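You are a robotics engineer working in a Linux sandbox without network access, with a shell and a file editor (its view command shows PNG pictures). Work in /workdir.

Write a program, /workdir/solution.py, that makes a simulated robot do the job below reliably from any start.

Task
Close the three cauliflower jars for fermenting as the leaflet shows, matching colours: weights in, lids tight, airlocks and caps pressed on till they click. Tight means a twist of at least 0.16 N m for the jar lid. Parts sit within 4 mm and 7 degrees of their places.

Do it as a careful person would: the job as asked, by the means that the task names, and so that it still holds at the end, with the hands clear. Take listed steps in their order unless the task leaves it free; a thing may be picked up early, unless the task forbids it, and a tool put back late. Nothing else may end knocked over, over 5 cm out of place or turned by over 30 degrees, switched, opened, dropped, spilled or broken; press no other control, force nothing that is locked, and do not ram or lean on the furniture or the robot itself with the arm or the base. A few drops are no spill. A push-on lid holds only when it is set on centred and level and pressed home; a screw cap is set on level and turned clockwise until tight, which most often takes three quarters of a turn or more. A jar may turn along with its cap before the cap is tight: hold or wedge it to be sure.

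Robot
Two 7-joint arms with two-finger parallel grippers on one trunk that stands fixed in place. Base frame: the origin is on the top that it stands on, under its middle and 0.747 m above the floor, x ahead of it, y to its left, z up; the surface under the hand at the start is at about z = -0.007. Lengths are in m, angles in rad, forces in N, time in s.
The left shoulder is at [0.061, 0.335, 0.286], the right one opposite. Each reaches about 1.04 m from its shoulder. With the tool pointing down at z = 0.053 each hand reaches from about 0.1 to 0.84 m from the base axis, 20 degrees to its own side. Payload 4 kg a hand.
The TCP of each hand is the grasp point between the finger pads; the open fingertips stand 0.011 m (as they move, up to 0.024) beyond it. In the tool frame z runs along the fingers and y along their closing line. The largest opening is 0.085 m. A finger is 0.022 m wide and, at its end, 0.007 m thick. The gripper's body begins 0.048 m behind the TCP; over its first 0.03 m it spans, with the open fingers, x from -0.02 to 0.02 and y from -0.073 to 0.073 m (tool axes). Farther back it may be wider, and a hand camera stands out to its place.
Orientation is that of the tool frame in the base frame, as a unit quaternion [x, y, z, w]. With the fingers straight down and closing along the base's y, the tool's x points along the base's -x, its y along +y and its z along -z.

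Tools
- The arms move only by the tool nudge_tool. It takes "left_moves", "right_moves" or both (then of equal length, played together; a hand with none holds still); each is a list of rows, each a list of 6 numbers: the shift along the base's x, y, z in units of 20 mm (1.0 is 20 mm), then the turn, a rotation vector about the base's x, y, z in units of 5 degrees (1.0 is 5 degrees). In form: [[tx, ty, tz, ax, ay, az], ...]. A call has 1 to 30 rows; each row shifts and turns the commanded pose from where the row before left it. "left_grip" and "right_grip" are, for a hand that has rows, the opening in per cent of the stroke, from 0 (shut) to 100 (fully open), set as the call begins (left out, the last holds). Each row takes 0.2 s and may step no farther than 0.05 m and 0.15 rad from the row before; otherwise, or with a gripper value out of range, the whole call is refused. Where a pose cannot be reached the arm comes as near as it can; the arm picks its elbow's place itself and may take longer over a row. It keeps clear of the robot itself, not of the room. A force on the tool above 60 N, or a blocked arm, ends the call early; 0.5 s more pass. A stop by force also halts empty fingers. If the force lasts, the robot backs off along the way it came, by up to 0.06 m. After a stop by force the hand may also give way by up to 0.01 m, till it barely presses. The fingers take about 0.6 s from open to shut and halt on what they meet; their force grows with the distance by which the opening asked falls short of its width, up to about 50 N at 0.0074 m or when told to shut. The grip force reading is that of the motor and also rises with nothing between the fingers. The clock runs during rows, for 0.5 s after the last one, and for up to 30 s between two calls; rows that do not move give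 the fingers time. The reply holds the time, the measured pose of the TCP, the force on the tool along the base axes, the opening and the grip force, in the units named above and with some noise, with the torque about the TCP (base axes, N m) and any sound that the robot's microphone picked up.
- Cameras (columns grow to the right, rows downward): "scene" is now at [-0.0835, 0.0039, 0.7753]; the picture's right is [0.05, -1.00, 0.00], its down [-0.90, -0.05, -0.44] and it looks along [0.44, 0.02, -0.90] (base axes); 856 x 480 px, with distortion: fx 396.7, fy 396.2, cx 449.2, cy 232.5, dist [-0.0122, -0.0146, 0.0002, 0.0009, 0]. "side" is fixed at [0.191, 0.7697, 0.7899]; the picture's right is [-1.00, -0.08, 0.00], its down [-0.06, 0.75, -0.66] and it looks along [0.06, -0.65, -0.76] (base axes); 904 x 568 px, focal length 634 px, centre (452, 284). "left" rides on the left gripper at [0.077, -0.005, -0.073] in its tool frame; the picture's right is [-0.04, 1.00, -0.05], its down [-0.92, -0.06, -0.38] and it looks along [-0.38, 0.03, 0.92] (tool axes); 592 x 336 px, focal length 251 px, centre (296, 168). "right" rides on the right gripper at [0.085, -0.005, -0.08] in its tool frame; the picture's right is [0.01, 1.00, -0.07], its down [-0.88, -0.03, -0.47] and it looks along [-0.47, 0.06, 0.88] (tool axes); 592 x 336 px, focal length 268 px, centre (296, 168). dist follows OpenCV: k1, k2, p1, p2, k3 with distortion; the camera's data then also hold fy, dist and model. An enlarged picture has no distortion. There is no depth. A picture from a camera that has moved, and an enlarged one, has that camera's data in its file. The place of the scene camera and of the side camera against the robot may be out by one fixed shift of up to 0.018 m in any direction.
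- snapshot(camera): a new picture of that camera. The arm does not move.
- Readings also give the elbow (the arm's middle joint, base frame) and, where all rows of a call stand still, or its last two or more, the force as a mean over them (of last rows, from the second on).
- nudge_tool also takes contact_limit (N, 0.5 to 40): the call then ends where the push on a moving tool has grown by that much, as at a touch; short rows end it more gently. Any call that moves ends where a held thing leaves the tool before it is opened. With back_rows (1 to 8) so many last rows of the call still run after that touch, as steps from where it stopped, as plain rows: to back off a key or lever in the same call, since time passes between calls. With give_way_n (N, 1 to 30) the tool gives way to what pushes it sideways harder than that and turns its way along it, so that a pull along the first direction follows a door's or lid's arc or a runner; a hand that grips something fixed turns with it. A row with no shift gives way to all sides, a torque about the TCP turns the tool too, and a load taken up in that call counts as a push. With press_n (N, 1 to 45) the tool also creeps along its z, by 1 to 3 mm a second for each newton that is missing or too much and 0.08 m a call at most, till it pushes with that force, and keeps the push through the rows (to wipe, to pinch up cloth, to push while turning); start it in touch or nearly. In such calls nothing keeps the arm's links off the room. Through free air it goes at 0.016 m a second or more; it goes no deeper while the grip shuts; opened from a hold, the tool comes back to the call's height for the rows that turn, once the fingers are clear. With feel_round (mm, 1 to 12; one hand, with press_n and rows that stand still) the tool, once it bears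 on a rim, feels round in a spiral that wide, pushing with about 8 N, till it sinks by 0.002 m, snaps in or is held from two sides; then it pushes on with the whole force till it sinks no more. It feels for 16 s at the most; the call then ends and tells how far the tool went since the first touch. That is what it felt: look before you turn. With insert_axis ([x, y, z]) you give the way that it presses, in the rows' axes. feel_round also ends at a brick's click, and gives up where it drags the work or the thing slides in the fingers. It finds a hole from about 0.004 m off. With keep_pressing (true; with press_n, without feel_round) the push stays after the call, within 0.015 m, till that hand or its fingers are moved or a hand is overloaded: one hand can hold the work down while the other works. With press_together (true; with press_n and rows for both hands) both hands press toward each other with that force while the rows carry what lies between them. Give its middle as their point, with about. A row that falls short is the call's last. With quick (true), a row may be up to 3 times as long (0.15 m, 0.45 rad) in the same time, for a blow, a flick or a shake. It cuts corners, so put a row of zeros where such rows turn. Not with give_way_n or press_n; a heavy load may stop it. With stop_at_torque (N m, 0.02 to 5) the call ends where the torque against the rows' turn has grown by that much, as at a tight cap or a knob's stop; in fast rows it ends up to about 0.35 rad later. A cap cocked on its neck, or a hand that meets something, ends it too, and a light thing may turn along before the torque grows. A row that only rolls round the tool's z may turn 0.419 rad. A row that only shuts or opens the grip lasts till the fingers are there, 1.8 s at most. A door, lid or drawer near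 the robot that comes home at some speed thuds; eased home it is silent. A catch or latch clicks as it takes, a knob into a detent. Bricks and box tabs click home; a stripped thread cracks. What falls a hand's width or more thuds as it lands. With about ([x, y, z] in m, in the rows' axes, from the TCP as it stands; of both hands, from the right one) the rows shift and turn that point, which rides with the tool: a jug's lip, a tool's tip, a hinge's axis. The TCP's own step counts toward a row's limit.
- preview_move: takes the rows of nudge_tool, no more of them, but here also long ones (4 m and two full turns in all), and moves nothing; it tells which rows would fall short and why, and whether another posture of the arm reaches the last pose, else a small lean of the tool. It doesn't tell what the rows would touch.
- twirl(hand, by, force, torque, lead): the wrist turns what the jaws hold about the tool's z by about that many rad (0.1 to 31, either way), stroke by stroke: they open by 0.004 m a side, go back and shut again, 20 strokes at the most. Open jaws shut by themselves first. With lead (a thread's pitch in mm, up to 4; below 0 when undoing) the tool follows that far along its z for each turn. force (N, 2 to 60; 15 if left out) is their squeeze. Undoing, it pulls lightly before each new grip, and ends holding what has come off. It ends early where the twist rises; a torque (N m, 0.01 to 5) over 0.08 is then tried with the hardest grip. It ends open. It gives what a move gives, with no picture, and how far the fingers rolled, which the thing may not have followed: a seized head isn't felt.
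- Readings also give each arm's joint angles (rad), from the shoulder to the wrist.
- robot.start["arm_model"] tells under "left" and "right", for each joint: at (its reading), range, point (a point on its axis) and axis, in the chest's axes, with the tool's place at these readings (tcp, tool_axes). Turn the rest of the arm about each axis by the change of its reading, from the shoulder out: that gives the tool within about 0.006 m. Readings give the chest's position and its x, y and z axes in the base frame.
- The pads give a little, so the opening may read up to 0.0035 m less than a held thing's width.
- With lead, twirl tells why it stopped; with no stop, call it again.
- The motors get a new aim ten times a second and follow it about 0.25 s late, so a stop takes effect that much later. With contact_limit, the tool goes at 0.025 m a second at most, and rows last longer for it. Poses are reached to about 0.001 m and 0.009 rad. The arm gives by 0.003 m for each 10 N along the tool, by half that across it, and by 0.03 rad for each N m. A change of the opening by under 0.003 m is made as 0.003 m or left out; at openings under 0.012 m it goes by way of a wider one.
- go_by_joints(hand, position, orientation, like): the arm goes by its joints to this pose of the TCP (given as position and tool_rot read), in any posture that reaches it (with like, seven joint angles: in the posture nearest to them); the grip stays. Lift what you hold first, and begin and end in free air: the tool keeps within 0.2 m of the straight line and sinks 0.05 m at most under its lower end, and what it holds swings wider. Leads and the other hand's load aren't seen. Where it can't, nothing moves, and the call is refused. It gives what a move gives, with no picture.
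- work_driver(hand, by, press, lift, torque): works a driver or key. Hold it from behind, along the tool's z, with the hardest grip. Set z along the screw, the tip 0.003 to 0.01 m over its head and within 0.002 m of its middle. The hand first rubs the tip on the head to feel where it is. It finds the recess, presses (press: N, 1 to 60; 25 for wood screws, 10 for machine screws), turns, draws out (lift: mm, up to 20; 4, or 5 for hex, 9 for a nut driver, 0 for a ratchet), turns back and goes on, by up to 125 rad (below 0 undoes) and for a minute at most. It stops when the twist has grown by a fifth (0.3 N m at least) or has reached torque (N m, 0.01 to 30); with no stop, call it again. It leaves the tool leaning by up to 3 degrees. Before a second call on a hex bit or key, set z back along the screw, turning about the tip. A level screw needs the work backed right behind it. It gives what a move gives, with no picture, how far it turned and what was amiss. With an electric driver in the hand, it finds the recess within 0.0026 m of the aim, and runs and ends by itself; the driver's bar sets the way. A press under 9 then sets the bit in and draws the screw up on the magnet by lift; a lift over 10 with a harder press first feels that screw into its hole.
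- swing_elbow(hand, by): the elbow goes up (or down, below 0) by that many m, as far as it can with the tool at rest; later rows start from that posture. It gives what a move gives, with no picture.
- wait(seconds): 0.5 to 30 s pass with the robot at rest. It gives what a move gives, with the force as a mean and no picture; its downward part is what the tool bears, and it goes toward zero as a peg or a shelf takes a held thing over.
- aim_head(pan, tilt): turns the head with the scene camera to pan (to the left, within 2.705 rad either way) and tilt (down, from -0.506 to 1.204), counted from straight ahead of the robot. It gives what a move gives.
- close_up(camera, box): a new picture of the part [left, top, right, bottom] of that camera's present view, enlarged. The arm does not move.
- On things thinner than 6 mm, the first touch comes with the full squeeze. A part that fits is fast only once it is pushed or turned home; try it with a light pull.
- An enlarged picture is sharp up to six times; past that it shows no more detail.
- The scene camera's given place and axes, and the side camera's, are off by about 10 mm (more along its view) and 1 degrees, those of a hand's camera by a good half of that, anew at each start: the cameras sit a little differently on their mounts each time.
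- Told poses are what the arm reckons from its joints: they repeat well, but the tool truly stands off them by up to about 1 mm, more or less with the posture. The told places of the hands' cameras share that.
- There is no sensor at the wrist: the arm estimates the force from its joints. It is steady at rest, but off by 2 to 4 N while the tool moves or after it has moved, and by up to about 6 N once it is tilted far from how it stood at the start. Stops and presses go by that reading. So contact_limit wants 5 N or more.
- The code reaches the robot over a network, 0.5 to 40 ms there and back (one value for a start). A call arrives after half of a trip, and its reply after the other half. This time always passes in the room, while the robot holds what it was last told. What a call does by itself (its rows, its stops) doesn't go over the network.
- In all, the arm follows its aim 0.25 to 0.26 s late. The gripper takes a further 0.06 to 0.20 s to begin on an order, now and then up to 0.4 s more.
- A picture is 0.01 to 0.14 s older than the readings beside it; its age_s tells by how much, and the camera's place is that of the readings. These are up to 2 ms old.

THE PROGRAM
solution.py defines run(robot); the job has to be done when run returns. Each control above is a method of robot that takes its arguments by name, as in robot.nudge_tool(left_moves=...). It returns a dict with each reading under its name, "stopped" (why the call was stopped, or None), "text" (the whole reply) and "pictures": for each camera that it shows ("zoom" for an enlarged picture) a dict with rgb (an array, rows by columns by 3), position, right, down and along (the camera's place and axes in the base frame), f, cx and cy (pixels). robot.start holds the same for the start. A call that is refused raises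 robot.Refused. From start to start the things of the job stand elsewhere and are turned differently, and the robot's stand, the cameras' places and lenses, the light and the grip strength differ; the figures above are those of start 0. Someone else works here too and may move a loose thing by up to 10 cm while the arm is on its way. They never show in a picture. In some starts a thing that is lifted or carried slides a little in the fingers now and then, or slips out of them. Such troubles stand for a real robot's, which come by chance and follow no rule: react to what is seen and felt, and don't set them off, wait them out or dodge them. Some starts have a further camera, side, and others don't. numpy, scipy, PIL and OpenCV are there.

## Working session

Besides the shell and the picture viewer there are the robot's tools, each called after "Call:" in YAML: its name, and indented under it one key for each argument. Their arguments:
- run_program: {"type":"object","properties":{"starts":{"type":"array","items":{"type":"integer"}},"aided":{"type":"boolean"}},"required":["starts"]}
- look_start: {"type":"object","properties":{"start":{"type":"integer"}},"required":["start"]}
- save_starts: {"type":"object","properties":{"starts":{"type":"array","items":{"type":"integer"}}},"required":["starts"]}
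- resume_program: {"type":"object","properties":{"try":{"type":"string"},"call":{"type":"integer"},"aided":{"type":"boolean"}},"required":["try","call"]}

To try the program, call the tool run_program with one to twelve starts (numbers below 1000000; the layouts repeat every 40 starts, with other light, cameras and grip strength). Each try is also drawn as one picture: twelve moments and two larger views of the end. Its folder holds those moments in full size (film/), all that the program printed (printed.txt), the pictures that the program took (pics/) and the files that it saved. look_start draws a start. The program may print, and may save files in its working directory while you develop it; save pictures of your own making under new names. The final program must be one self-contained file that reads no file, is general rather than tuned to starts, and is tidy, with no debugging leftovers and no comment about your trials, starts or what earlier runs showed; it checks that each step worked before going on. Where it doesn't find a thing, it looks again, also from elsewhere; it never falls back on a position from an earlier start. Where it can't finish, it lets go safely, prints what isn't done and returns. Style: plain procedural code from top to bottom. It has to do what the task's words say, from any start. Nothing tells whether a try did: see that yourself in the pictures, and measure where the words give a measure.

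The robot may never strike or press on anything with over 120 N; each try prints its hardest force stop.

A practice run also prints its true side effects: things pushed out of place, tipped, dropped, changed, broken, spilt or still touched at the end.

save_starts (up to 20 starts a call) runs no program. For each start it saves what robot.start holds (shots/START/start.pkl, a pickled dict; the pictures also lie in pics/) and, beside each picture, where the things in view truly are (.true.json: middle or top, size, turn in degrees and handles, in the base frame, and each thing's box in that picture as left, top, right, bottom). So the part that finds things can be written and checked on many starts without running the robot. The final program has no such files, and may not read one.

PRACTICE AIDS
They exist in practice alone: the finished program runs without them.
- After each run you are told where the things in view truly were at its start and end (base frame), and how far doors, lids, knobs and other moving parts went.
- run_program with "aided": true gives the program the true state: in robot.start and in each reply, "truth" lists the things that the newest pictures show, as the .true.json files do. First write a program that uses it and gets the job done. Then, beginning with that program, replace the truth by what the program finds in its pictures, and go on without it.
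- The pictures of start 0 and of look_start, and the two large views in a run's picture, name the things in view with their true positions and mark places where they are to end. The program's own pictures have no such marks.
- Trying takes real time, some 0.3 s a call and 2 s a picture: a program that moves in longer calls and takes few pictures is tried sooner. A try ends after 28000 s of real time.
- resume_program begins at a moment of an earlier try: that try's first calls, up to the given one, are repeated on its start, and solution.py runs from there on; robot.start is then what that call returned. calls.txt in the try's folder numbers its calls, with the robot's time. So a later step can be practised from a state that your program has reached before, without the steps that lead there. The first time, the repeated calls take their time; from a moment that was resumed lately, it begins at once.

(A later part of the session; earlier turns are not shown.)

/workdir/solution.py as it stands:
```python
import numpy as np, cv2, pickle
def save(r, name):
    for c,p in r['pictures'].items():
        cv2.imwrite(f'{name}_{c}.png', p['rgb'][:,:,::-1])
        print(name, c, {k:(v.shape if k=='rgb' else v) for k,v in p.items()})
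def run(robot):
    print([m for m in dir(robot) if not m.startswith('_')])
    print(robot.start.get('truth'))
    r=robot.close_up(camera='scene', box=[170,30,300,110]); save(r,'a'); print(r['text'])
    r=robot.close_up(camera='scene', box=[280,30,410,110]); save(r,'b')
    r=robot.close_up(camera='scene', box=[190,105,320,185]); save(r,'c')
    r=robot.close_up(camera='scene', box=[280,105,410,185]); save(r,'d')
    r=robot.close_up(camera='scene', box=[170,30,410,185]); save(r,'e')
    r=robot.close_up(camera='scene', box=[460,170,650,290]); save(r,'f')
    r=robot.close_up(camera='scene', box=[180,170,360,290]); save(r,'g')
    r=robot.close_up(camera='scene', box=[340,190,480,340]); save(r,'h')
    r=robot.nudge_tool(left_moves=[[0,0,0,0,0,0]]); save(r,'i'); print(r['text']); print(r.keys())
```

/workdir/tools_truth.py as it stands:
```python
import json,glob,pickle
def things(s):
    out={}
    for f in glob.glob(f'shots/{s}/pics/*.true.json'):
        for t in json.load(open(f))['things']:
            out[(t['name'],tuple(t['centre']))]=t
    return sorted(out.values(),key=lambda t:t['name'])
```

Call:
run_program:
  starts: [5]
  aided: true

```text
start 5: the program ran to its end; ended at 1 s after 9 calls; force stops 0; side effects: none; picture: runs/002_start5/film.png
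truly, at the start (base frame, m): jar holder middle [0.286, 0.03, 0.014], turned -162.0 degrees; turmeric cauliflower jar middle [0.271, 0.403, 0.059], turned 47.0 degrees; pickle weight middle [0.195, 0.208, 0.006], turned 12.0 degrees; beet cauliflower jar middle [0.402, 0.403, 0.059], turned 69.0 degrees; pickle weight middle [0.244, -0.361, 0.014], turned 144.0 degrees; chilli cauliflower jar middle [0.382, 0.295, 0.059], turned -134.0 degrees; pickle weight middle [0.251, 0.282, 0.014], turned -128.0 degrees; jar lid middle [0.352, -0.362, 0.02], turned 144.0 degrees; airlock middle [0.438, -0.331, 0.02], turned -93.0 degrees; airlock cap middle [0.291, -0.176, 0.011], turned 113.0 degrees; jar lid middle [0.44, -0.143, 0.017], turned -14.0 degrees; airlock middle [0.51, -0.312, 0.012], turned -29.0 degrees; airlock cap middle [0.31, 0.254, 0.011], turned -130.0 degrees; jar lid middle [0.344, -0.29, 0.02], turned -101.0 degrees; airlock middle [0.399, -0.202, 0.02], turned 164.0 degrees; airlock cap middle [0.347, -0.182, 0.011], turned -125.0 degrees
truly, at the end (base frame, m): jar holder middle [0.286, 0.03, 0.014], turned -162.0 degrees; turmeric cauliflower jar middle [0.271, 0.403, 0.059], turned 47.0 degrees; pickle weight middle [0.195, 0.208, 0.006], turned 12.0 degrees; beet cauliflower jar middle [0.402, 0.403, 0.059], turned 69.0 degrees; pickle weight middle [0.244, -0.361, 0.014], turned 144.0 degrees; chilli cauliflower jar middle [0.382, 0.295, 0.059], turned -134.0 degrees; pickle weight middle [0.251, 0.282, 0.014], turned -128.0 degrees; jar lid middle [0.352, -0.362, 0.02], turned 144.0 degrees; airlock middle [0.438, -0.331, 0.02], turned -93.0 degrees; airlock cap middle [0.291, -0.176, 0.011], turned 113.0 degrees; jar lid middle [0.44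, -0.143, 0.017], turned -14.0 degrees; airlock middle [0.51, -0.312, 0.012], turned -29.0 degrees; airlock cap middle [0.31, 0.254, 0.011], turned -130.0 degrees; jar lid middle [0.344, -0.29, 0.02], turned -101.0 degrees; airlock middle [0.399, -0.202, 0.02], turned 164.0 degrees; airlock cap middle [0.347, -0.182, 0.011], turned -125.0 degrees
81.2, 'cy': 804.3, 'age_s': 0.049, 'rgb': (479, 856, 3)}
e zoom {'position': array([-0.0799, -0.0009,  0.7781]), 'right': array([-0.0113, -0.9999,  0.    ]), 'down': array([-0.8817,  0.01  , -0.4717]), 'along': array([ 0.4717, -0.0053, -0.8818]), 'f': 1219.2, 'cx': 832.0, 'cy': 646.4, 'age_s': 0.043, 'rgb': (479, 856, 3)}
f zoom {'position': array([-0.0799, -0.0009,  0.7781]), 'right': array([-0.0113, -0.9999,  0.    ]), 'down': array([-0.8817,  0.01  , -0.4717]), 'along': array([ 0.4717, -0.0053, -0.8818]), 'f': 1577.0, 'cx': -107.1, 'cy': 276.3, 'age_s': 0.026, 'rgb': (479, 856, 3)}
g zoom {'position': array([-0.0799, -0.0009,  0.7781]), 'right': array([-0.0113, -0.9999,  0.    ]), 'down': array([-0.8817,  0.01  , -0.4717]), 'along': array([ 0.4717, -0.0053, -0.8818]), 'f': 1574.8, 'cx': 1029.0, 'cy': 276.2, 'age_s': 0.02, 'rgb': (479, 856, 3)}
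h zoom {'position': array([-0.0799, -0.0009,  0.7781]), 'right': array([-0.0113, -0.9999,  0.    ]), 'down': array([-0.8817,  0.01  , -0.4717]), 'along': array([ 0.4717, -0.0053, -0.8818]), 'f': 1264.5, 'cx': 462.5, 'cy': 157.5, 'age_s': 0.027, 'rgb': (479, 856, 3)}
time: 1.2
left_position: [0.4749, 0.4655, 0.2948]
left_tool_rot: [0.0, 1.0, 0.0, 0.0]
left_force: [-0.1, 0.0, 0.0]
left_mean force: [0.0, 0.0, 0.01]
left_ft_torque: [-0.02, -0.02, -0.01]
left_gripper_width: 0.0853
left_grip_force: 0.1
left_joint angles: [0.45, 0.508, 1.22, 1.538, -0.478, 1.433, -2.346]
left_elbow: [0.253, 0.247, 0.6511]
right_position: [0.3743, -0.0408, 0.3129]
right_tool_rot: [0.0, 1.0, 0.0, 0.0]
right_force: [-0.1, 0.1, 0.0]
right_mean force: [-0.01, 0.01, 0.03]
right_ft_torque: [-0.01, -0.01, -0.01]
right_gripper_width: 0.0853
right_grip_force: 0.0
right_joint angles: [0.674, 0.291, -0.093, 1.494, 0.028, 1.358, 2.374]
right_elbow: [0.1579, -0.2591, 0.6888]
left joints allow a turn about the tool's z of: [5.934, -1.222]
chest position: [-0.0001, -0.0, 0.2858]
chest axes: [[1.0, 0.0, 0.0], [0.0, 1.0, 0.0], [0.0, 0.0, 1.0]]
head pan, tilt: [-0.01, 1.08]
dict_keys(['stopped', 'text', 'time', 'left_position', 'left_tool_rot', 'left_force', 'left_mean force', 'left_ft_torque', 'left_gripper_width', 'left_grip_force', 'left_joint angles', 'left_elbow', 'right_position', 'right_tool_rot', 'right_force', 'right_mean force', 'right_ft_torque', 'right_gripper_width', 'right_grip_force', 'right_joint angles', 'right_elbow', "left joints allow a turn about the tool's z of", 'chest position', 'chest axes', 'head pan, tilt', 'truth', 'pictures'])
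```

```bash
cd /workdir && ls -R runs/002_start5; head -c 3000 runs/002_start5/printed.txt; cat runs/002_start5/calls.txt
```

```text
runs/002_start5:
a_zoom.png
b_zoom.png
c_zoom.png
calls.txt
d_zoom.png
e_zoom.png
f_zoom.png
film
film.png
g_zoom.png
h_zoom.png
pics
printed.txt
solution.py

runs/002_start5/film:
00_0s.png
01_0s.png
02_0s.png
03_0s.png
04_0s.png
05_0s.png
06_1s.png
07_1s.png
08_1s.png
09_1s.png
10_1s.png
11_1s.png

runs/002_start5/pics:
000_left.json
000_left.png
000_right.json
000_right.png
000_scene.json
000_scene.png
000_side.json
000_side.png
001_zoom.json
001_zoom.png
002_zoom.json
002_zoom.png
003_zoom.json
003_zoom.png
004_zoom.json
004_zoom.png
005_zoom.json
005_zoom.png
006_zoom.json
006_zoom.png
007_zoom.json
007_zoom.png
008_zoom.json
008_zoom.png
['Refused', 'start']
[{'name': 'jar holder', 'centre': [0.286, 0.03, 0.014], 'size': [0.27, 0.092, 0.036], 'yaw': -162.0, 'tilt': 0, 'foot_top_z': [-0.004, 0.032]}, {'name': 'turmeric cauliflower jar', 'centre': [0.271, 0.403, 0.059], 'size': [0.058, 0.058, 0.11], 'yaw': 47.0, 'tilt': 0, 'foot_top_z': [0.004, 0.114]}, {'name': 'pickle weight', 'centre': [0.195, 0.208, 0.006], 'size': [0.038, 0.038, 0.02], 'yaw': 12.0, 'tilt': 0, 'foot_top_z': [-0.004, 0.016]}, {'name': 'beet cauliflower jar', 'centre': [0.402, 0.403, 0.059], 'size': [0.058, 0.058, 0.11], 'yaw': 69.0, 'tilt': 0, 'foot_top_z': [0.004, 0.114]}, {'name': 'pickle weight', 'centre': [0.244, -0.361, 0.014], 'size': [0.038, 0.038, 0.02], 'yaw': 144.0, 'tilt': 0, 'foot_top_z': [0.004, 0.024]}, {'name': 'chilli cauliflower jar', 'centre': [0.382, 0.295, 0.059], 'size': [0.058, 0.058, 0.11], 'yaw': -134.0, 'tilt': 0, 'foot_top_z': [0.004, 0.114]}, {'name': 'pickle weight', 'centre': [0.251, 0.282, 0.014], 'size': [0.038, 0.038, 0.02], 'yaw':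 -128.0, 'tilt': 0, 'foot_top_z': [0.004, 0.024]}, {'name': 'jar lid', 'centre': [0.352, -0.362, 0.02], 'size': [0.055, 0.055, 0.031], 'yaw': 144.0, 'tilt': 0, 'foot_top_z': [0.004, 0.035]}, {'name': 'airlock', 'centre': [0.438, -0.331, 0.02], 'size': [0.031, 0.031, 0.069], 'yaw': -93.0, 'tilt': 90, 'foot_top_z': [0.0, 0.039]}, {'name': 'airlock cap', 'centre': [0.291, -0.176, 0.011], 'size': [0.038, 0.038, 0.013], 'yaw': 113.0, 'tilt': 0, 'foot_top_z': [0.004, 0.017]}, {'name': 'jar lid', 'centre': [0.44, -0.143, 0.017], 'size': [0.055, 0.055, 0.031], 'yaw': -14.0, 'tilt': 11, 'foot_top_z': [-0.004, 0.037]}, {'name': 'airlock', 'centre': [0.51, -0.312, 0.012], 'size': [0.031, 0.031, 0.069], 'yaw': -29.0, 'tilt': 90, 'foot_top_z': [-0.006, 0.029]}, {'name': 'airlock cap', 'centre': [0.31, 0.254, 0.011], 'size': [0.038, 0.038, 0.013], 'yaw': -130.0, 'tilt': 0, 'foot_top_z': [0.004, 0.017]}, {'name': 'jar lid', 'centre': [0.344, -0.29, 0.02], 'size': [0.055, 0.055, 0.031], 'yaw': -101.0, 'tilt': 0, 'foot_top_z': [0.004, 0.035]}, {'name': 'airlock', 'centre': [0.399, -0.202, 0.02], 'size': [0.031, 0.031, 0.069], 'yaw': 164.0, 'tilt': 90, 'foot_top_z': [-0.002, 0.042]}, {'name': 'airlock cap', 'centre': [0.347, -0.182, 0.011], 'size': [0.038, 0.038, 0.013], 'yaw': -125.0, 'tilt': 0, 'foot_top_z': [0.004, 0.017]}]
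a zoom {'position': array([-0.0799, -0.0009,  0.7781]), 'right': array([-0.0113, -0.9999,  0.    ]), 'down': array([-0.8817,  0.01  , -0.4717]), 'along': array([ 0.4717, -0.0053, -0.8818]), 'f': 2352.6, 'cx': 1534.4, 'cy': 1247.4, 'age_s': 0.032, 'rgb': (479, 856, 3)}
5.92 times; it has an f, cx and cy of its own
b zoom {'position': array([-0.0799, -0.0009,  0.7781]), 'right': array([-0.0113, -0.9999,  0.    ]), 'down': array([-0.8817,  0.01  , -0.4717]), 'along': array([ 0.4717, -0.0053, -0.8818]), 'f': 2359.8, 'cx': 880.1, 'cy': 1249.3, 'age_s': 0.026, 'rgb': (479, 856, 3)}
c zoom {'position': array([-0.0799, -0.0009,  0.7781]), 'right': array([-01 0.1 s close_up
2 0.1 s close_up
3 0.2 s close_up
4 0.2 s close_up
5 0.3 s close_up
6 0.3 s close_up
7 0.4 s close_up
8 0.4 s close_up
9 1.2 s nudge_tool
```

```bash
cd /workdir/runs/002_start5 && python3 -c "
import cv2,numpy as np
ims=[cv2.imread(f'{n}_zoom.png') for n in 'abcd']
cv2.imwrite('/workdir/tmp/a.png',np.vstack([np.hstack(ims[:2]),np.hstack(ims[2:])]))
ims=[cv2.imread(f'{n}_zoom.png') for n in 'efgh']
cv2.imwrite('/workdir/tmp/b.png',np.vstack([np.hstack(ims[:2]),np.hstack(ims[2:])]))
"
```

```text
(no output)
```

View /workdir/tmp/a.png

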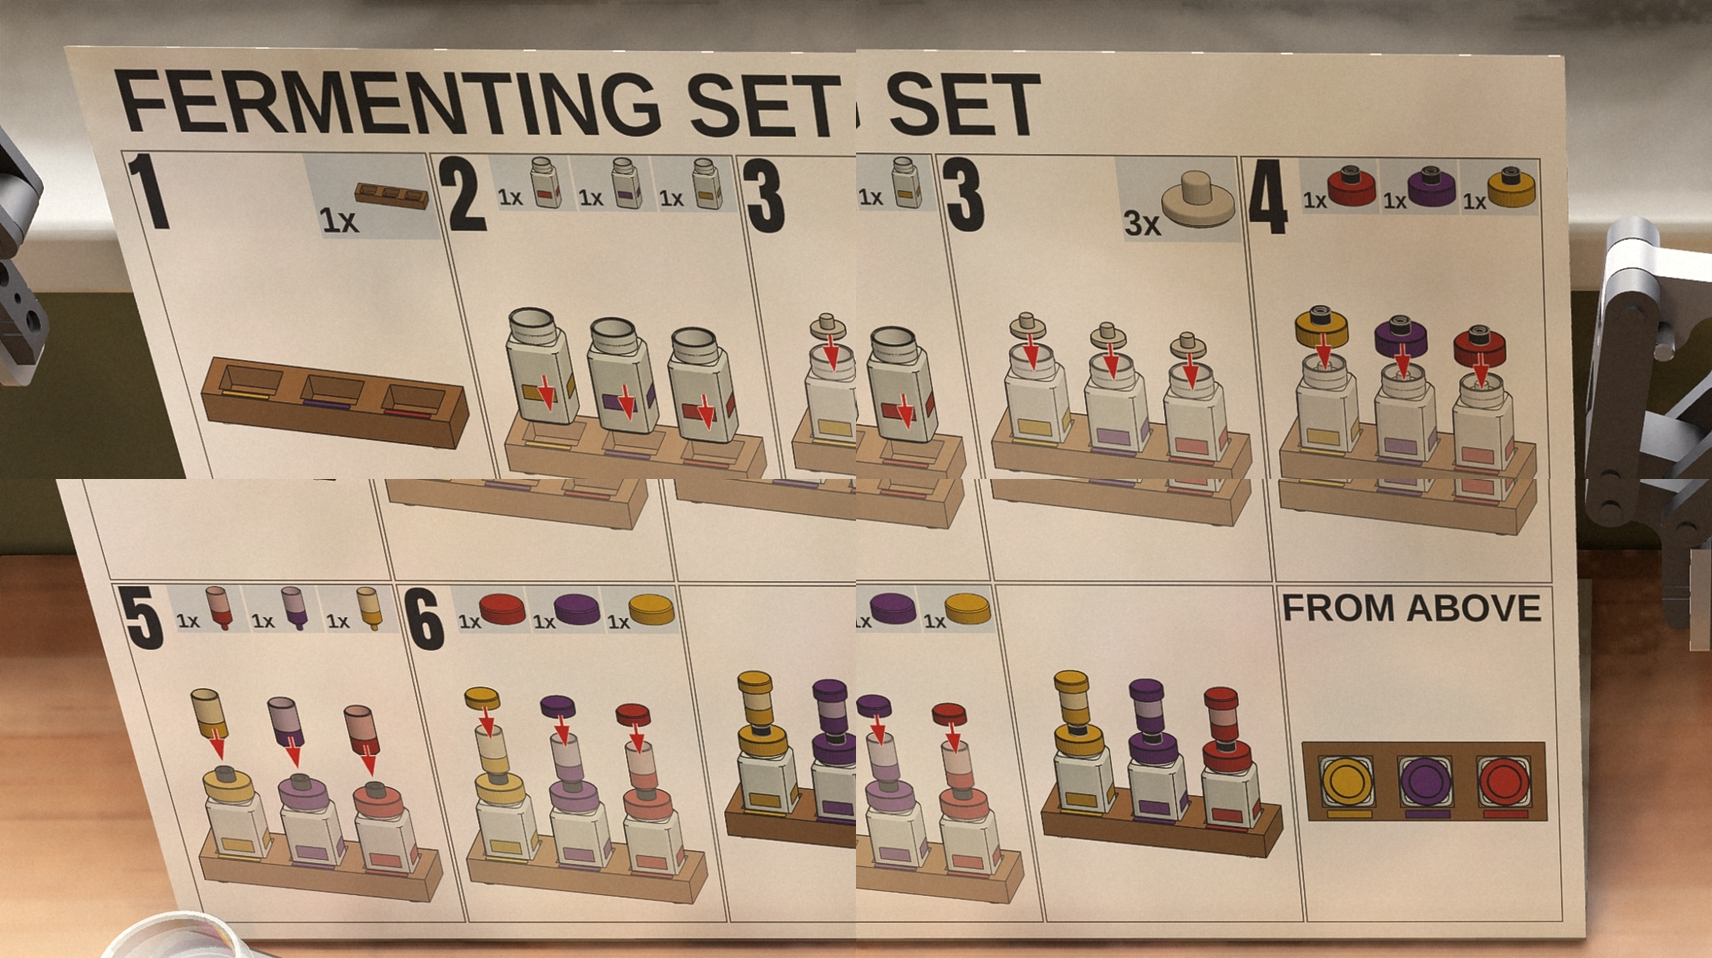

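View /workdir/tmp/b.png

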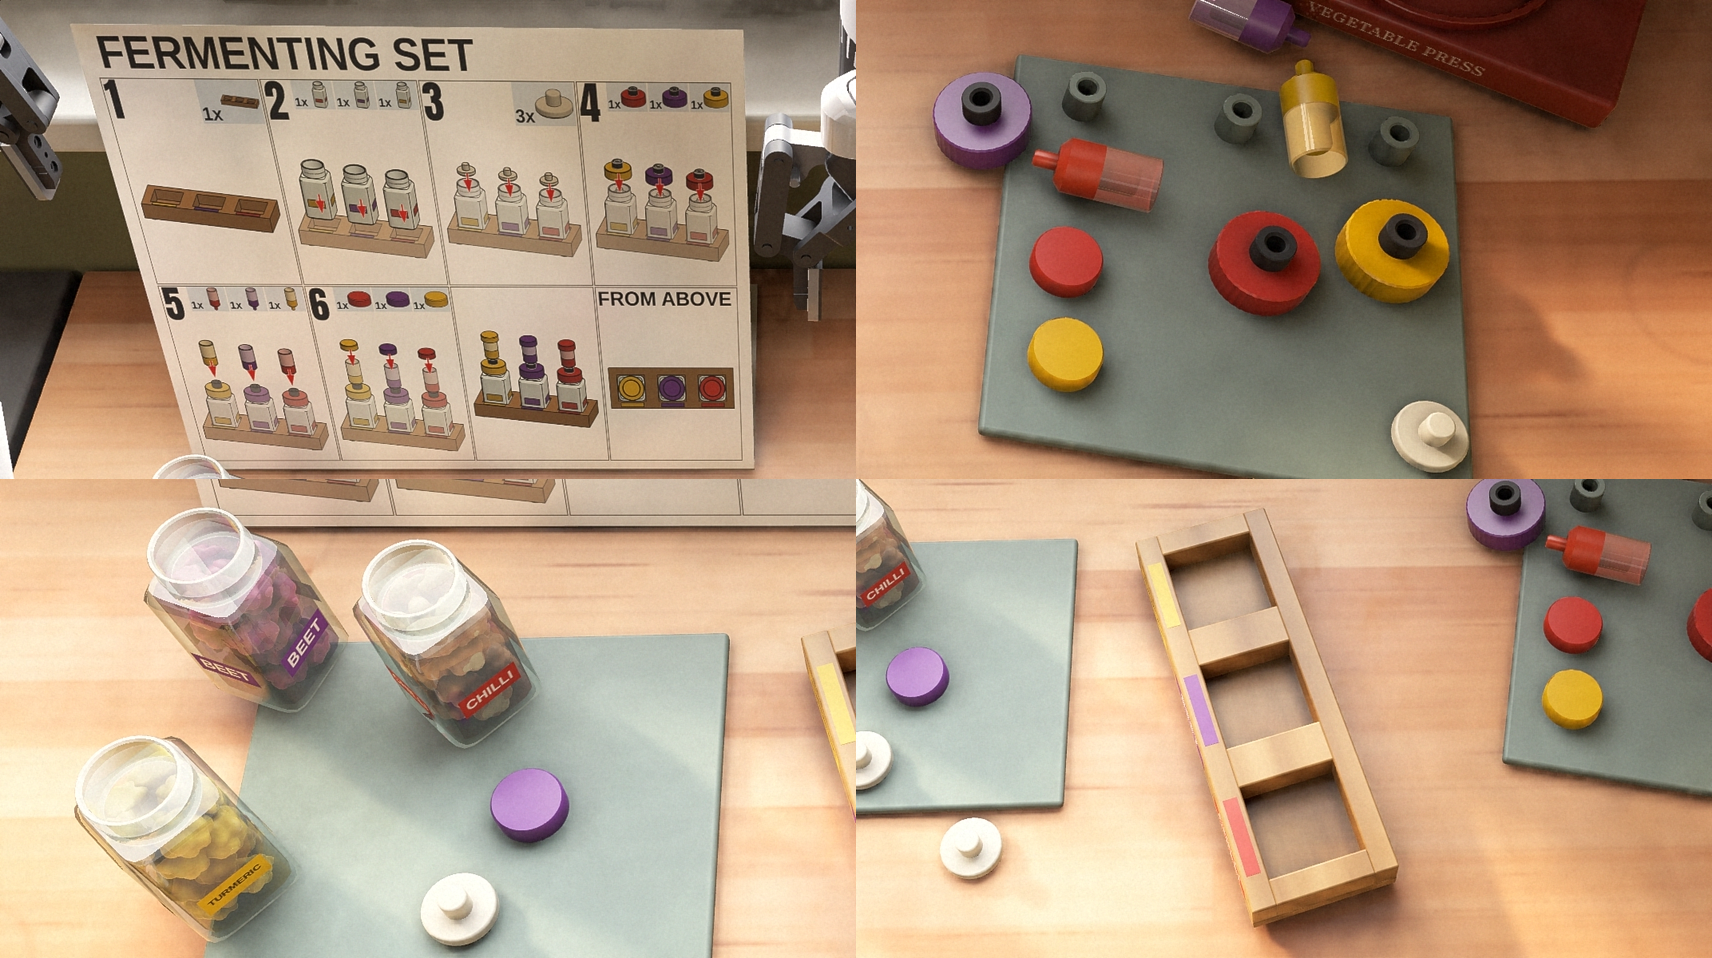

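```bash
cd /workdir && python3 -c "
from tools_truth import *
import numpy as np
from scipy.spatial.transform import Rotation as Ro
np.set_printoptions(precision=3,suppress=True,linewidth=200)
for s in range(20):
    st=pickle.load(open(f'shots/{s}/start.pkl','rb'))
    out=[]
    for h in ('left','right'):
        p=st['pictures'][h]; R=Ro.from_quat(st[h+'_tool_rot']).as_matrix()
        out.append('%s %s f%.0f %s %s'%(R.T@(p['position']-st[h+'_position']),R.T@p['along'],p['f'],p['rgb'].shape[:2],p.get('model','')))
    p=st['pictures']['scene']
    print(s,*out,p['position'],p['f'],p.get('model'),sep=' | ')
import collections
d=collections.defaultdict(list)
for s in range(20):
    for t in things(s): d[t['name'].split()[-1] if 'cauli' in t['name'] else t['name']].append(t['centre'][:2]+[t['tilt']])
for k,v in d.items(): print(k,np.min(v,0),np.max(v,0))
for s in range(20):
    J=[t for t in things(s) if 'cauli' in t['name']]
    print(s,[round(float(np.hypot(*(np.array(a['centre'][:2])-b['centre'][:2]))),3) for a,b in ((J[0],J[1]),(J[0],J[2]),(J[1],J[2]))],end=' ')
"
python3 -c "
import cv2,numpy as np
ims=[cv2.resize(cv2.imread(f'/workdir/shots/{i}/pics/000_side.png'),(678,426)) for i in (9,13,16,19)]
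cv2.imwrite('/workdir/tmp/a.png',np.vstack([np.hstack(ims[:2]),np.hstack(ims[2:])]))
"
```

```text
0 | [ 0.077 -0.006 -0.073] [-0.383  0.034  0.923] f251 (336, 592)  | [ 0.084 -0.005 -0.08 ] [-0.473  0.063  0.879] f268 (336, 592)  | [-0.084  0.004  0.775] | 396.7 | radial
1 | [ 0.075  0.001 -0.075] [-0.49   0.023  0.871] f232 (336, 592)  | [ 0.077 -0.002 -0.077] [-0.402  0.064  0.913] f239 (336, 592)  | [-0.084  0.005  0.775] | 355.8 | radial
2 | [ 0.083  0.002 -0.079] [-0.41  -0.033  0.912] f234 (336, 592)  | [ 0.076  0.005 -0.074] [-0.397 -0.029  0.918] f234 (336, 592)  | [-0.103  0.037  0.769] | 356.1 | radial
3 | [ 0.084  0.002 -0.079] [-0.384  0.039  0.923] f243 (336, 592)  | [ 0.079  0.005 -0.076] [-0.412 -0.007  0.911] f246 (336, 592)  | [-0.081  0.013  0.778] | 328.0 | radial
4 | [ 0.078 -0.004 -0.073] [-0.479 -0.03   0.877] f284 (336, 592)  | [ 0.075  0.002 -0.074] [-0.385 -0.011  0.923] f267 (336, 592)  | [-0.08   0.017  0.779] | 309.0 | radial
5 | [ 0.083  0.005 -0.081] [-0.351  0.026  0.936] f254 (336, 592)  | [ 0.078  0.002 -0.075] [-0.368 -0.047  0.928] f264 (336, 592)  | [-0.08  -0.001  0.778] | 397.3 | radial
6 | [ 0.082 -0.005 -0.081] [-0.462 -0.029  0.886] f242 (336, 592)  | [ 0.079 -0.006 -0.073] [-0.356 -0.045  0.934] f234 (336, 592)  | [-0.084 -0.007  0.775] | 366.6 | radial
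7 | [ 0.079  0.004 -0.08 ] [-0.432 -0.044  0.901] f279 (336, 592)  | [ 0.084 -0.005 -0.078] [-0.404  0.     0.915] f269 (336, 592)  | [-0.067  0.028  0.795] | 316.7 | radial
8 | [ 0.082  0.005 -0.075] [-0.369  0.03   0.929] f230 (336, 592)  | [ 0.077 -0.006 -0.079] [-0.419 -0.046  0.907] f236 (336, 592)  | [-0.079 -0.002  0.779] | 367.4 | radial
9 | [ 0.075  0.001 -0.076] [-0.498 -0.007  0.867] f231 (336, 592)  | [ 0.078  0.003 -0.069] [-0.478  0.063  0.876] f262 (336, 592)  | [-0.08  -0.01   0.779] | 338.2 | radial
10 | [ 0.083  0.    -0.08 ] [-0.457 -0.044  0.888] f279 (336, 592)  | [ 0.084  0.001 -0.077] [-0.449  0.005  0.894] f271 (336, 592)  | [-0.082  0.016  0.777] | 301.5 | radial
11 | [ 0.075 -0.004 -0.078] [-0.45  -0.057  0.891] f258 (336, 592)  | [ 0.082  0.002 -0.075] [-0.457 -0.042  0.889] f279 (336, 592)  | [-0.078  0.03   0.785] | 303.3 | radial
12 | [ 0.08  -0.003 -0.079] [-0.392 -0.062  0.918] f288 (336, 592)  | [ 0.076  0.004 -0.074] [-0.473  0.021  0.88 ] f269 (336, 592)  | [-0.083  0.012  0.776] | 296.8 | radial
13 | [ 0.076 -0.005 -0.075] [-0.453  0.035  0.891] f279 (336, 592)  | [ 0.085 -0.004 -0.08 ] [-0.444  0.029  0.896] f263 (336, 592)  | [-0.078  0.024  0.783] | 373.7 | radial
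14 | [ 0.083 -0.002 -0.075] [-0.44   0.012  0.898] f264 (336, 592)  | [ 0.078  0.003 -0.077] [-0.396  0.048  0.917] f252 (336, 592)  | [-0.089  0.016  0.772] | 441.8 | radial
15 | [ 0.082 -0.001 -0.079] [-0.417 -0.026  0.909] f265 (336, 592)  | [ 0.077 -0.005 -0.08 ] [-0.373 -0.035  0.927] f282 (336, 592)  | [-0.084  0.006  0.775] | 350.8 | radial
16 | [ 0.076 -0.004 -0.076] [-0.477 -0.023  0.878] f243 (336, 592)  | [ 0.077  0.    -0.078] [-0.467 -0.056  0.882] f272 (336, 592)  | [-0.088 -0.022  0.774] | 389.4 | radial
17 | [ 0.085 -0.005 -0.077] [-0.361  0.043  0.931] f269 (336, 592)  | [ 0.079 -0.001 -0.08 ] [-0.436 -0.033  0.899] f288 (336, 592)  | [-0.076  0.021  0.784] | 346.9 | radial
18 | [ 0.082  0.001 -0.079] [-0.383 -0.005  0.924] f272 (336, 592)  | [ 0.083  0.004 -0.073] [-0.463 -0.028  0.886] f244 (336, 592)  | [-0.078  0.013  0.781] | 309.7 | radial
19 | [ 0.082  0.004 -0.074] [-0.488 -0.012  0.873] f240 (336, 592)  | [ 0.082 -0.002 -0.074] [-0.365  0.056  0.929] f256 (336, 592)  | [-0.077 -0.001  0.78 ] | 411.4 | radial
airlock [ 0.214 -0.423  0.   ] [  0.565   0.044 108.   ]
airlock cap [ 0.149 -0.405  0.   ] [ 0.369  0.428 17.   ]
jar [0.208 0.154 0.   ] [ 0.462  0.532 11.   ]
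jar holder [ 0.235 -0.045  0.   ] [0.355 0.118 0.   ]
jar lid [ 0.235 -0.462  0.   ] [ 0.44  -0.076 11.   ]
pickle weight [ 0.137 -0.403  0.   ] [ 0.39   0.557 19.   ]
0 [0.205, 0.089, 0.134] 1 [0.131, 0.097, 0.218] 2 [0.145, 0.165, 0.244] 3 [0.229, 0.11, 0.119] 4 [0.101, 0.109, 0.209] 5 [0.11, 0.131, 0.155] 6 [0.166, 0.077, 0.091] 7 [0.106, 0.194, 0.09] 8 [0.19, 0.096, 0.097] 9 [0.172, 0.093, 0.082] 10 [0.091, 0.104, 0.188] 11 [0.083, 0.134, 0.203] 12 [0.253, 0.115, 0.146] 13 [0.214, 0.107, 0.107] 14 [0.216, 0.119, 0.107] 15 [0.173, 0.103, 0.099] 16 [0.21, 0.138, 0.086] 17 [0.215, 0.11, 0.105] 18 [0.124, 0.236, 0.16] 19 [0.259, 0.167, 0.17] 
```

View /workdir/tmp/a.png

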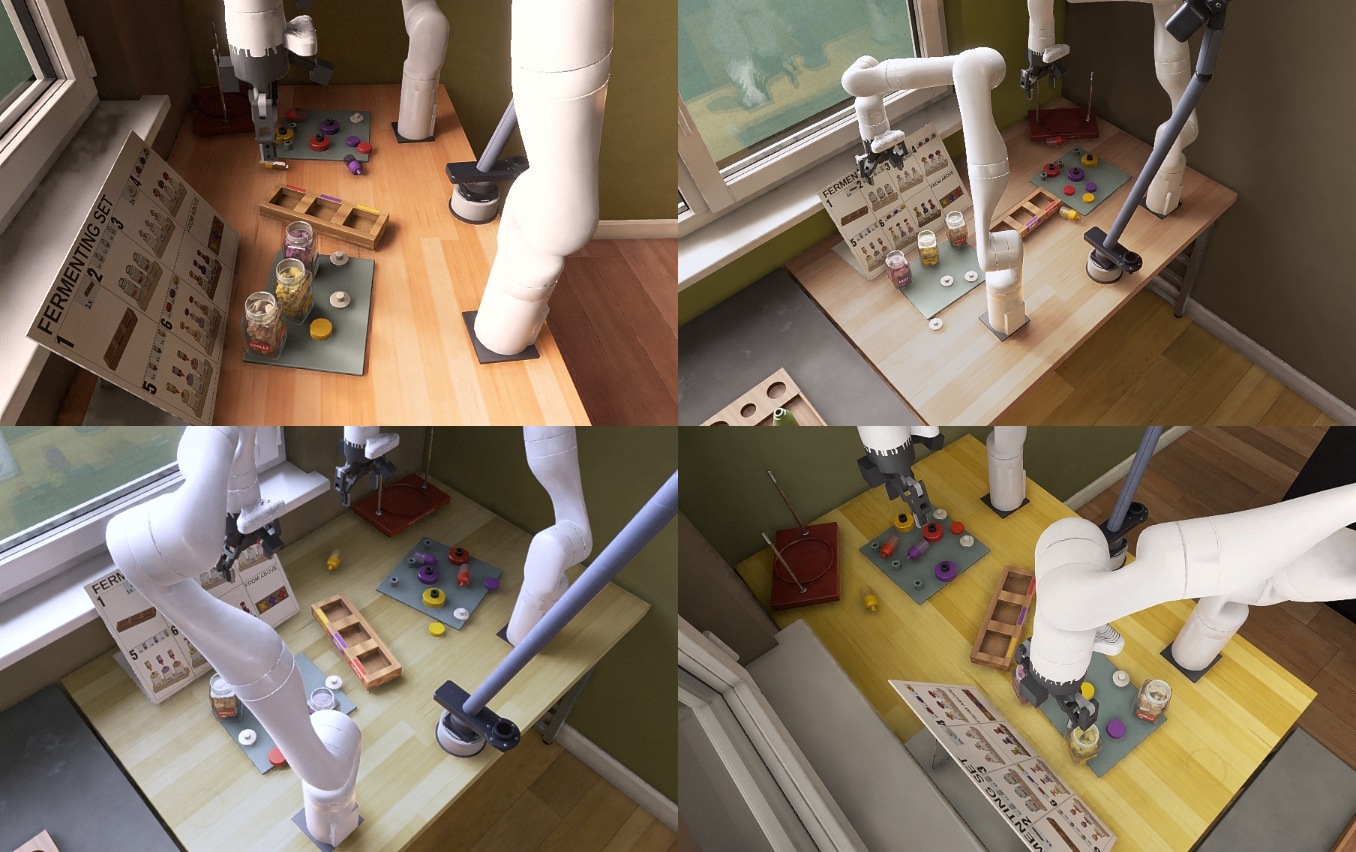

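```bash
mkdir -p /workdir/src /workdir/dev && cd /workdir && cat > dev/base0.py <<'E'
import numpy as np, cv2, pickle, time
from scipy.spatial.transform import Rotation
np.set_printoptions(precision=4, suppress=True, linewidth=200)
S = {}
SIGN = {'left': 1, 'right': -1}
def rot(v): return Rotation.from_rotvec(v).as_matrix()
def rotvec(R): return Rotation.from_matrix(R).as_rotvec()
def wrap(a, period=2*np.pi): return (a + period/2) % period - period/2
def unit(v): return np.asarray(v, float)/np.linalg.norm(v)
def call(name, **kw):
    r = getattr(S['robot'], name)(**kw)
    if 'left_position' in r: S['now'] = r
    if r.get('truth'): S['truth'] = r['truth']
    return r
def pose(h):
    return np.array(S['now'][h+'_position']), Rotation.from_quat(S['now'][h+'_tool_rot']).as_matrix()
def swing(a, b):
    c = np.cross(a, b); n = np.linalg.norm(c)
    return c/n*np.arctan2(n, np.dot(a, b)) if n > 1e-9 else np.zeros(3)
def down(b, lean=(0,0,0)):
    return rot(lean) @ np.array([[np.cos(b), np.sin(b), 0], [np.sin(b), -np.cos(b), 0], [0, 0, -1.]])
def split(R):
    lean = swing([0,0,-1.], R[:,2]); x = rot(-lean) @ R[:,0]
    return np.arctan2(x[1], x[0]), lean
def shoulder(h): return np.array([0.06, 0.33*SIGN[h]])
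def bearing(h, p):
    d = p[:2]-shoulder(h); return np.arctan2(d[1], d[0])
def path(h, p1, R1, arc=True, step=0.04, turn=0.13, n=None):
    p0, R0 = pose(h); p1=np.array(p1,float)
    b0, l0 = split(R0); b1, l1 = split(R1)
    a0, a1 = bearing(h, p0), bearing(h, p1)
    g0 = a0 - SIGN[h]*S['now'][h+'_joint angles'][6]
    b0 = g0 + wrap(b0-g0)
    b1 = a1 + wrap(b1-a1) if arc else b0 + wrap(b1-b0)
    r0, r1 = np.linalg.norm(p0[:2]-shoulder(h)), np.linalg.norm(p1[:2]-shoulder(h))
    def at(t):
        p = p0+(p1-p0)*t
        if arc:
            a = a0+(a1-a0)*t
            p[:2] = shoulder(h)+(r0+(r1-r0)*t)*np.array([np.cos(a), np.sin(a)])
        return p, down(b0+(b1-b0)*t, l0+(l1-l0)*t)
    if n is None:
        ps=[at(t) for t in np.linspace(0,1,21)]
        n = int(max(1, np.ceil(20*max(max(np.linalg.norm(b[0]-a[0])/step, np.linalg.norm(rotvec(b[1]@a[1].T))/turn) for a,b in zip(ps,ps[1:])))))
    ps=[at(t) for t in np.linspace(0,1,n+1)]
    return [[*((b[0]-a[0])/0.02), *(np.degrees(rotvec(b[1]@a[1].T))/5)] for a,b in zip(ps,ps[1:])]
def play(rows, **kw):
    n = max(len(r) for r in rows.values())
    for i in range(0, n, 30):
        args = {h+'_moves': [[float(x) for x in row] for row in (r+[[0]*6]*(n-len(r)))[i:i+30]] for h, r in rows.items()}
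        r = call('nudge_tool', **args, **kw)
        if r['stopped']: print('STOPPED', r['stopped']); break
    return r
def go(h, p, R, arc=True, step=0.04, turn=0.13, n=None, grip=None, **kw):
    if grip is not None: kw[h+'_grip'] = float(np.clip(grip/0.085*100,0,100))
    r = play({h: path(h, p, R, arc, step, turn, n)}, **kw)
    q, Q = pose(h)
    e = np.linalg.norm(q-p), np.linalg.norm(rotvec(Q@R.T))
    if e[0] > 0.003 or e[1] > 0.02: print('  off', h, np.array(p), q-p, round(e[1],3), S['now'][h+'_joint angles'])
    return r
def hold(h, n=2, grip=None, **kw):
    if grip is not None: kw[h+'_grip'] = float(np.clip(grip/0.085*100,0,100))
    return play({h: [[0]*6]*n}, **kw)
LOG=[]
def shot(cam, box=None, tag=''):
    H, W = S['robot'].start['pictures'][cam]['rgb'].shape[:2]
    r = call('close_up', camera=cam, box=[float(x) for x in (box if box is not None else [0,0,W,H])])
    p = dict(r['pictures']['zoom']); p['cam']=cam; p['tag']=tag
    if cam in SIGN: p['tcp'], p['tool'] = pose(cam)
    p['truth']=r.get('truth')
    LOG.append(p); return p
def dump():
    pickle.dump(LOG, open('log.pkl','wb'))
def begin(robot):
    S['robot']=robot; S['now']=robot.start; S['truth']=robot.start.get('truth')
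def aim(h, target, beta, dist, tilt=0.0):
    """tool pose with which the camera looks at target from dist; tilt 0 = straight down"""
    st=S['robot'].start; pic=st['pictures'][h]
    R0=Rotation.from_quat(st[h+'_tool_rot']).as_matrix()
    c=R0.T@(pic['position']-np.array(st[h+'_position'])); al=R0.T@pic['along']
    pitch=np.arctan2(-al[0],al[2])
    R=down(beta)@rot([0,pitch-tilt,0])
    return np.array(target)-dist*(R@al)-R@c, R
E
cat dev/base0.py - > solution.py <<'E'
def run(robot):
    begin(robot)
    t0=time.time()
    for h in SIGN:
        p,R=pose(h); go(h,[p[0],p[1],0.34],R,arc=False)
    D=np.radians
    park={'left':([0.3,0.5,0.34],down(D(110))),'right':([0.3,-0.42,0.34],down(D(90)))}
    for h in SIGN: go(h,*park[h])
    for h,views in (('left',[((.33,.36),90,0.42,0),((.33,.36),0,0.42,10),((.4,.3),-80,0.42,20),((.33,.15),-90,0.42,0),((.35,.1),0,0.42,15),((.4,.2),100,0.42,25)]),
                    ('right',[((.35,-.3),90,0.42,0),((.35,-.3),0,0.42,10),((.35,-.25),-90,0.42,20),((.33,-.05),-90,0.42,0),((.35,.05),20,0.42,15),((.4,.15),150,0.42,25)])):
        for t,b,d,tl in views:
            p,R=aim(h,[*t,0],D(b),d,D(tl))
            r=go(h,p,R)
            print(h,p,S['now'][h+'_joint angles'],S['now'][h+'_force'],S['now']['time'],round(time.time()-t0,1))
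            shot(h)
        go(h,*park[h])
    shot('scene')
    dump()
E
```

```text
(no output)
```

Call:
run_program:
  starts: [5]
  aided: true

```text
start 5: the program ran to its end; ended at 48 s after 31 calls; force stops 0; side effects: none; picture: runs/003_start5/film.png
truly, at the start (base frame, m): jar holder middle [0.286, 0.03, 0.014], turned -162.0 degrees; turmeric cauliflower jar middle [0.271, 0.403, 0.059], turned 47.0 degrees; pickle weight middle [0.195, 0.208, 0.006], turned 12.0 degrees; beet cauliflower jar middle [0.402, 0.403, 0.059], turned 69.0 degrees; pickle weight middle [0.244, -0.361, 0.014], turned 144.0 degrees; chilli cauliflower jar middle [0.382, 0.295, 0.059], turned -134.0 degrees; pickle weight middle [0.251, 0.282, 0.014], turned -128.0 degrees; jar lid middle [0.352, -0.362, 0.02], turned 144.0 degrees; airlock middle [0.438, -0.331, 0.02], turned -93.0 degrees; airlock cap middle [0.291, -0.176, 0.011], turned 113.0 degrees; jar lid middle [0.44, -0.143, 0.017], turned -14.0 degrees; airlock middle [0.51, -0.312, 0.012], turned -29.0 degrees; airlock cap middle [0.31, 0.254, 0.011], turned -130.0 degrees; jar lid middle [0.344, -0.29, 0.02], turned -101.0 degrees; airlock middle [0.399, -0.202, 0.02], turned 164.0 degrees; airlock cap middle [0.347, -0.182, 0.011], turned -125.0 degrees
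truly, at the end (base frame, m): jar holder middle [0.286, 0.03, 0.014], turned -162.0 degrees; turmeric cauliflower jar middle [0.271, 0.403, 0.059], turned 47.0 degrees; pickle weight middle [0.195, 0.208, 0.006], turned 12.0 degrees; beet cauliflower jar middle [0.402, 0.403, 0.059], turned 69.0 degrees; pickle weight middle [0.244, -0.361, 0.014], turned 144.0 degrees; chilli cauliflower jar middle [0.382, 0.295, 0.059], turned -134.0 degrees; pickle weight middle [0.251, 0.282, 0.014], turned -128.0 degrees; jar lid middle [0.352, -0.362, 0.02], turned 144.0 degrees; airlock middle [0.438, -0.331, 0.02], turned -93.0 degrees; airlock cap middle [0.291, -0.176, 0.011], turned 113.0 degrees; jar lid middle [0.44, -0.143, 0.017], turned -14.0 degrees; airlock middle [0.51, -0.312, 0.012], turned -29.0 degrees; airlock cap middle [0.31, 0.254, 0.011], turned -130.0 degrees; jar lid middle [0.344, -0.29, 0.02], turned -101.0 degrees; airlock middle [0.399, -0.202, 0.02], turned 164.0 degrees; airlock cap middle [0.347, -0.182, 0.011], turned -125.0 degrees
left [0.3143 0.3109 0.3155] [0.801, -0.042, 0.325, 1.937, 0.337, 1.424, -2.131] [1.7, -1.6, 0.6] 9.3 4.6
left [0.3364 0.3757 0.3193] [1.031, -0.393, 0.841, 2.019, 0.346, 1.227, -0.29] [1.3, -1.1, -2.3] 12.5 6.5
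left [0.4262 0.2419 0.3133] [2.334, -0.447, 1.702, 1.679, 0.438, 1.407, 0.702] [0.8, -0.1, -0.5] 15.3 8.4
left [0.3457 0.1991 0.3155] [1.855, -0.557, 1.19, 1.957, 0.262, 1.178, 0.838] [1.2, 0.4, -0.7] 16.4 9.4
left [0.3842 0.1157 0.3175] [2.805, -0.232, 2.019, 1.707, 0.284, 1.265, -0.848] [0.4, -0.4, -0.7] 19.6 11.3
left [0.3691 0.2847 0.3067] [2.182, 0.028, 2.203, 1.878, -0.101, 1.269, -1.695] [1.5, -2.0, -0.1] 22.9 13.5
right [ 0.368  -0.3449  0.3213] [0.016, 0.077, 0.456, 1.81, -0.377, 1.44, 2.098] [-0.5, 0.0, -0.8] 26.0 15.5
right [ 0.3615 -0.318   0.3242] [0.115, -0.166, 0.052, 1.976, 0.028, 1.122, -0.075] [0.8, 0.7, 0.3] 29.2 17.4
right [ 0.332  -0.3177  0.3173] [-0.03, -0.072, -0.091, 1.894, 0.019, 1.323, -1.639] [2.0, 0.8, -2.1] 32.4 19.3
right [ 0.312  -0.0051  0.3213] [0.819, 0.515, -0.403, 1.237, 0.335, 1.773, -2.763] [2.3, 0.7, -2.9] 35.0 21.1
right [0.3935 0.0467 0.322 ] [0.365, 0.527, -0.894, 1.306, 0.496, 1.415, -0.876] [0.1, 1.8, 0.9] 38.6 23.2
right [0.3267 0.2131 0.3102] [0.859, 0.951, -1.154, 0.665, 0.932, 1.854, 1.147] [-0.2, -0.1, -0.4] 42.7 25.7
```

```bash
cd /workdir && cat > dev/view.py <<'E'
import cv2, numpy as np, pickle, sys
def sheet(ims, cols, path, w=None):
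    w = w or ims[0].shape[1]; h = int(round(ims[0].shape[0]*w/ims[0].shape[1]))
    out=[]
    for i in ims:
        s=min(w/i.shape[1],h/i.shape[0]); j=cv2.resize(i,None,fx=s,fy=s,interpolation=cv2.INTER_AREA if s<1 else cv2.INTER_CUBIC)[:h,:w]
        if j.ndim==2: j=np.dstack([j]*3)
        c=np.zeros((h,w,3),np.uint8); c[:j.shape[0],:j.shape[1]]=j; out.append(c)
    while len(out)%cols: out.append(np.zeros_like(out[0]))
    cv2.imwrite(path, np.vstack([np.hstack(out[i:i+cols]) for i in range(0,len(out),cols)])[:,:,::-1])
if __name__=='__main__':
    L=pickle.load(open(sys.argv[1]+'/log.pkl','rb'))
    idx=eval(sys.argv[2]) if len(sys.argv)>2 else range(len(L))
    sheet([L[i]['rgb'] for i in idx], int(sys.argv[3]) if len(sys.argv)>3 else 3, '/workdir/tmp/a.png', int(sys.argv[4]) if len(sys.argv)>4 else None)
E
python3 dev/view.py runs/003_start5 "range(12)" 3 520; python3 -c "
import pickle
L=pickle.load(open('runs/003_start5/log.pkl','rb'))
print({k:v for k,v in L[0].items() if k not in('rgb','truth')},L[0]['rgb'].shape)"
```

```text
{'position': array([0.3183, 0.36  , 0.4199]), 'right': array([ 0.9984, -0.0517,  0.0263]), 'down': array([-0.0516, -0.9987, -0.0034]), 'along': array([ 0.0265,  0.002 , -0.9996]), 'f': 254.1, 'cx': 296.0, 'cy': 168.0, 'age_s': 0.042, 'cam': 'left', 'tag': '', 'tcp': array([0.3134, 0.3107, 0.3156]), 'tool': array([[-1.39141882e-03,  9.99999000e-01, -2.54076477e-04],
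       [ 9.35463575e-01,  1.39141882e-03,  3.53420380e-01],
       [ 3.53420380e-01,  2.54076477e-04, -9.35464575e-01]])} (336, 592, 3)
```

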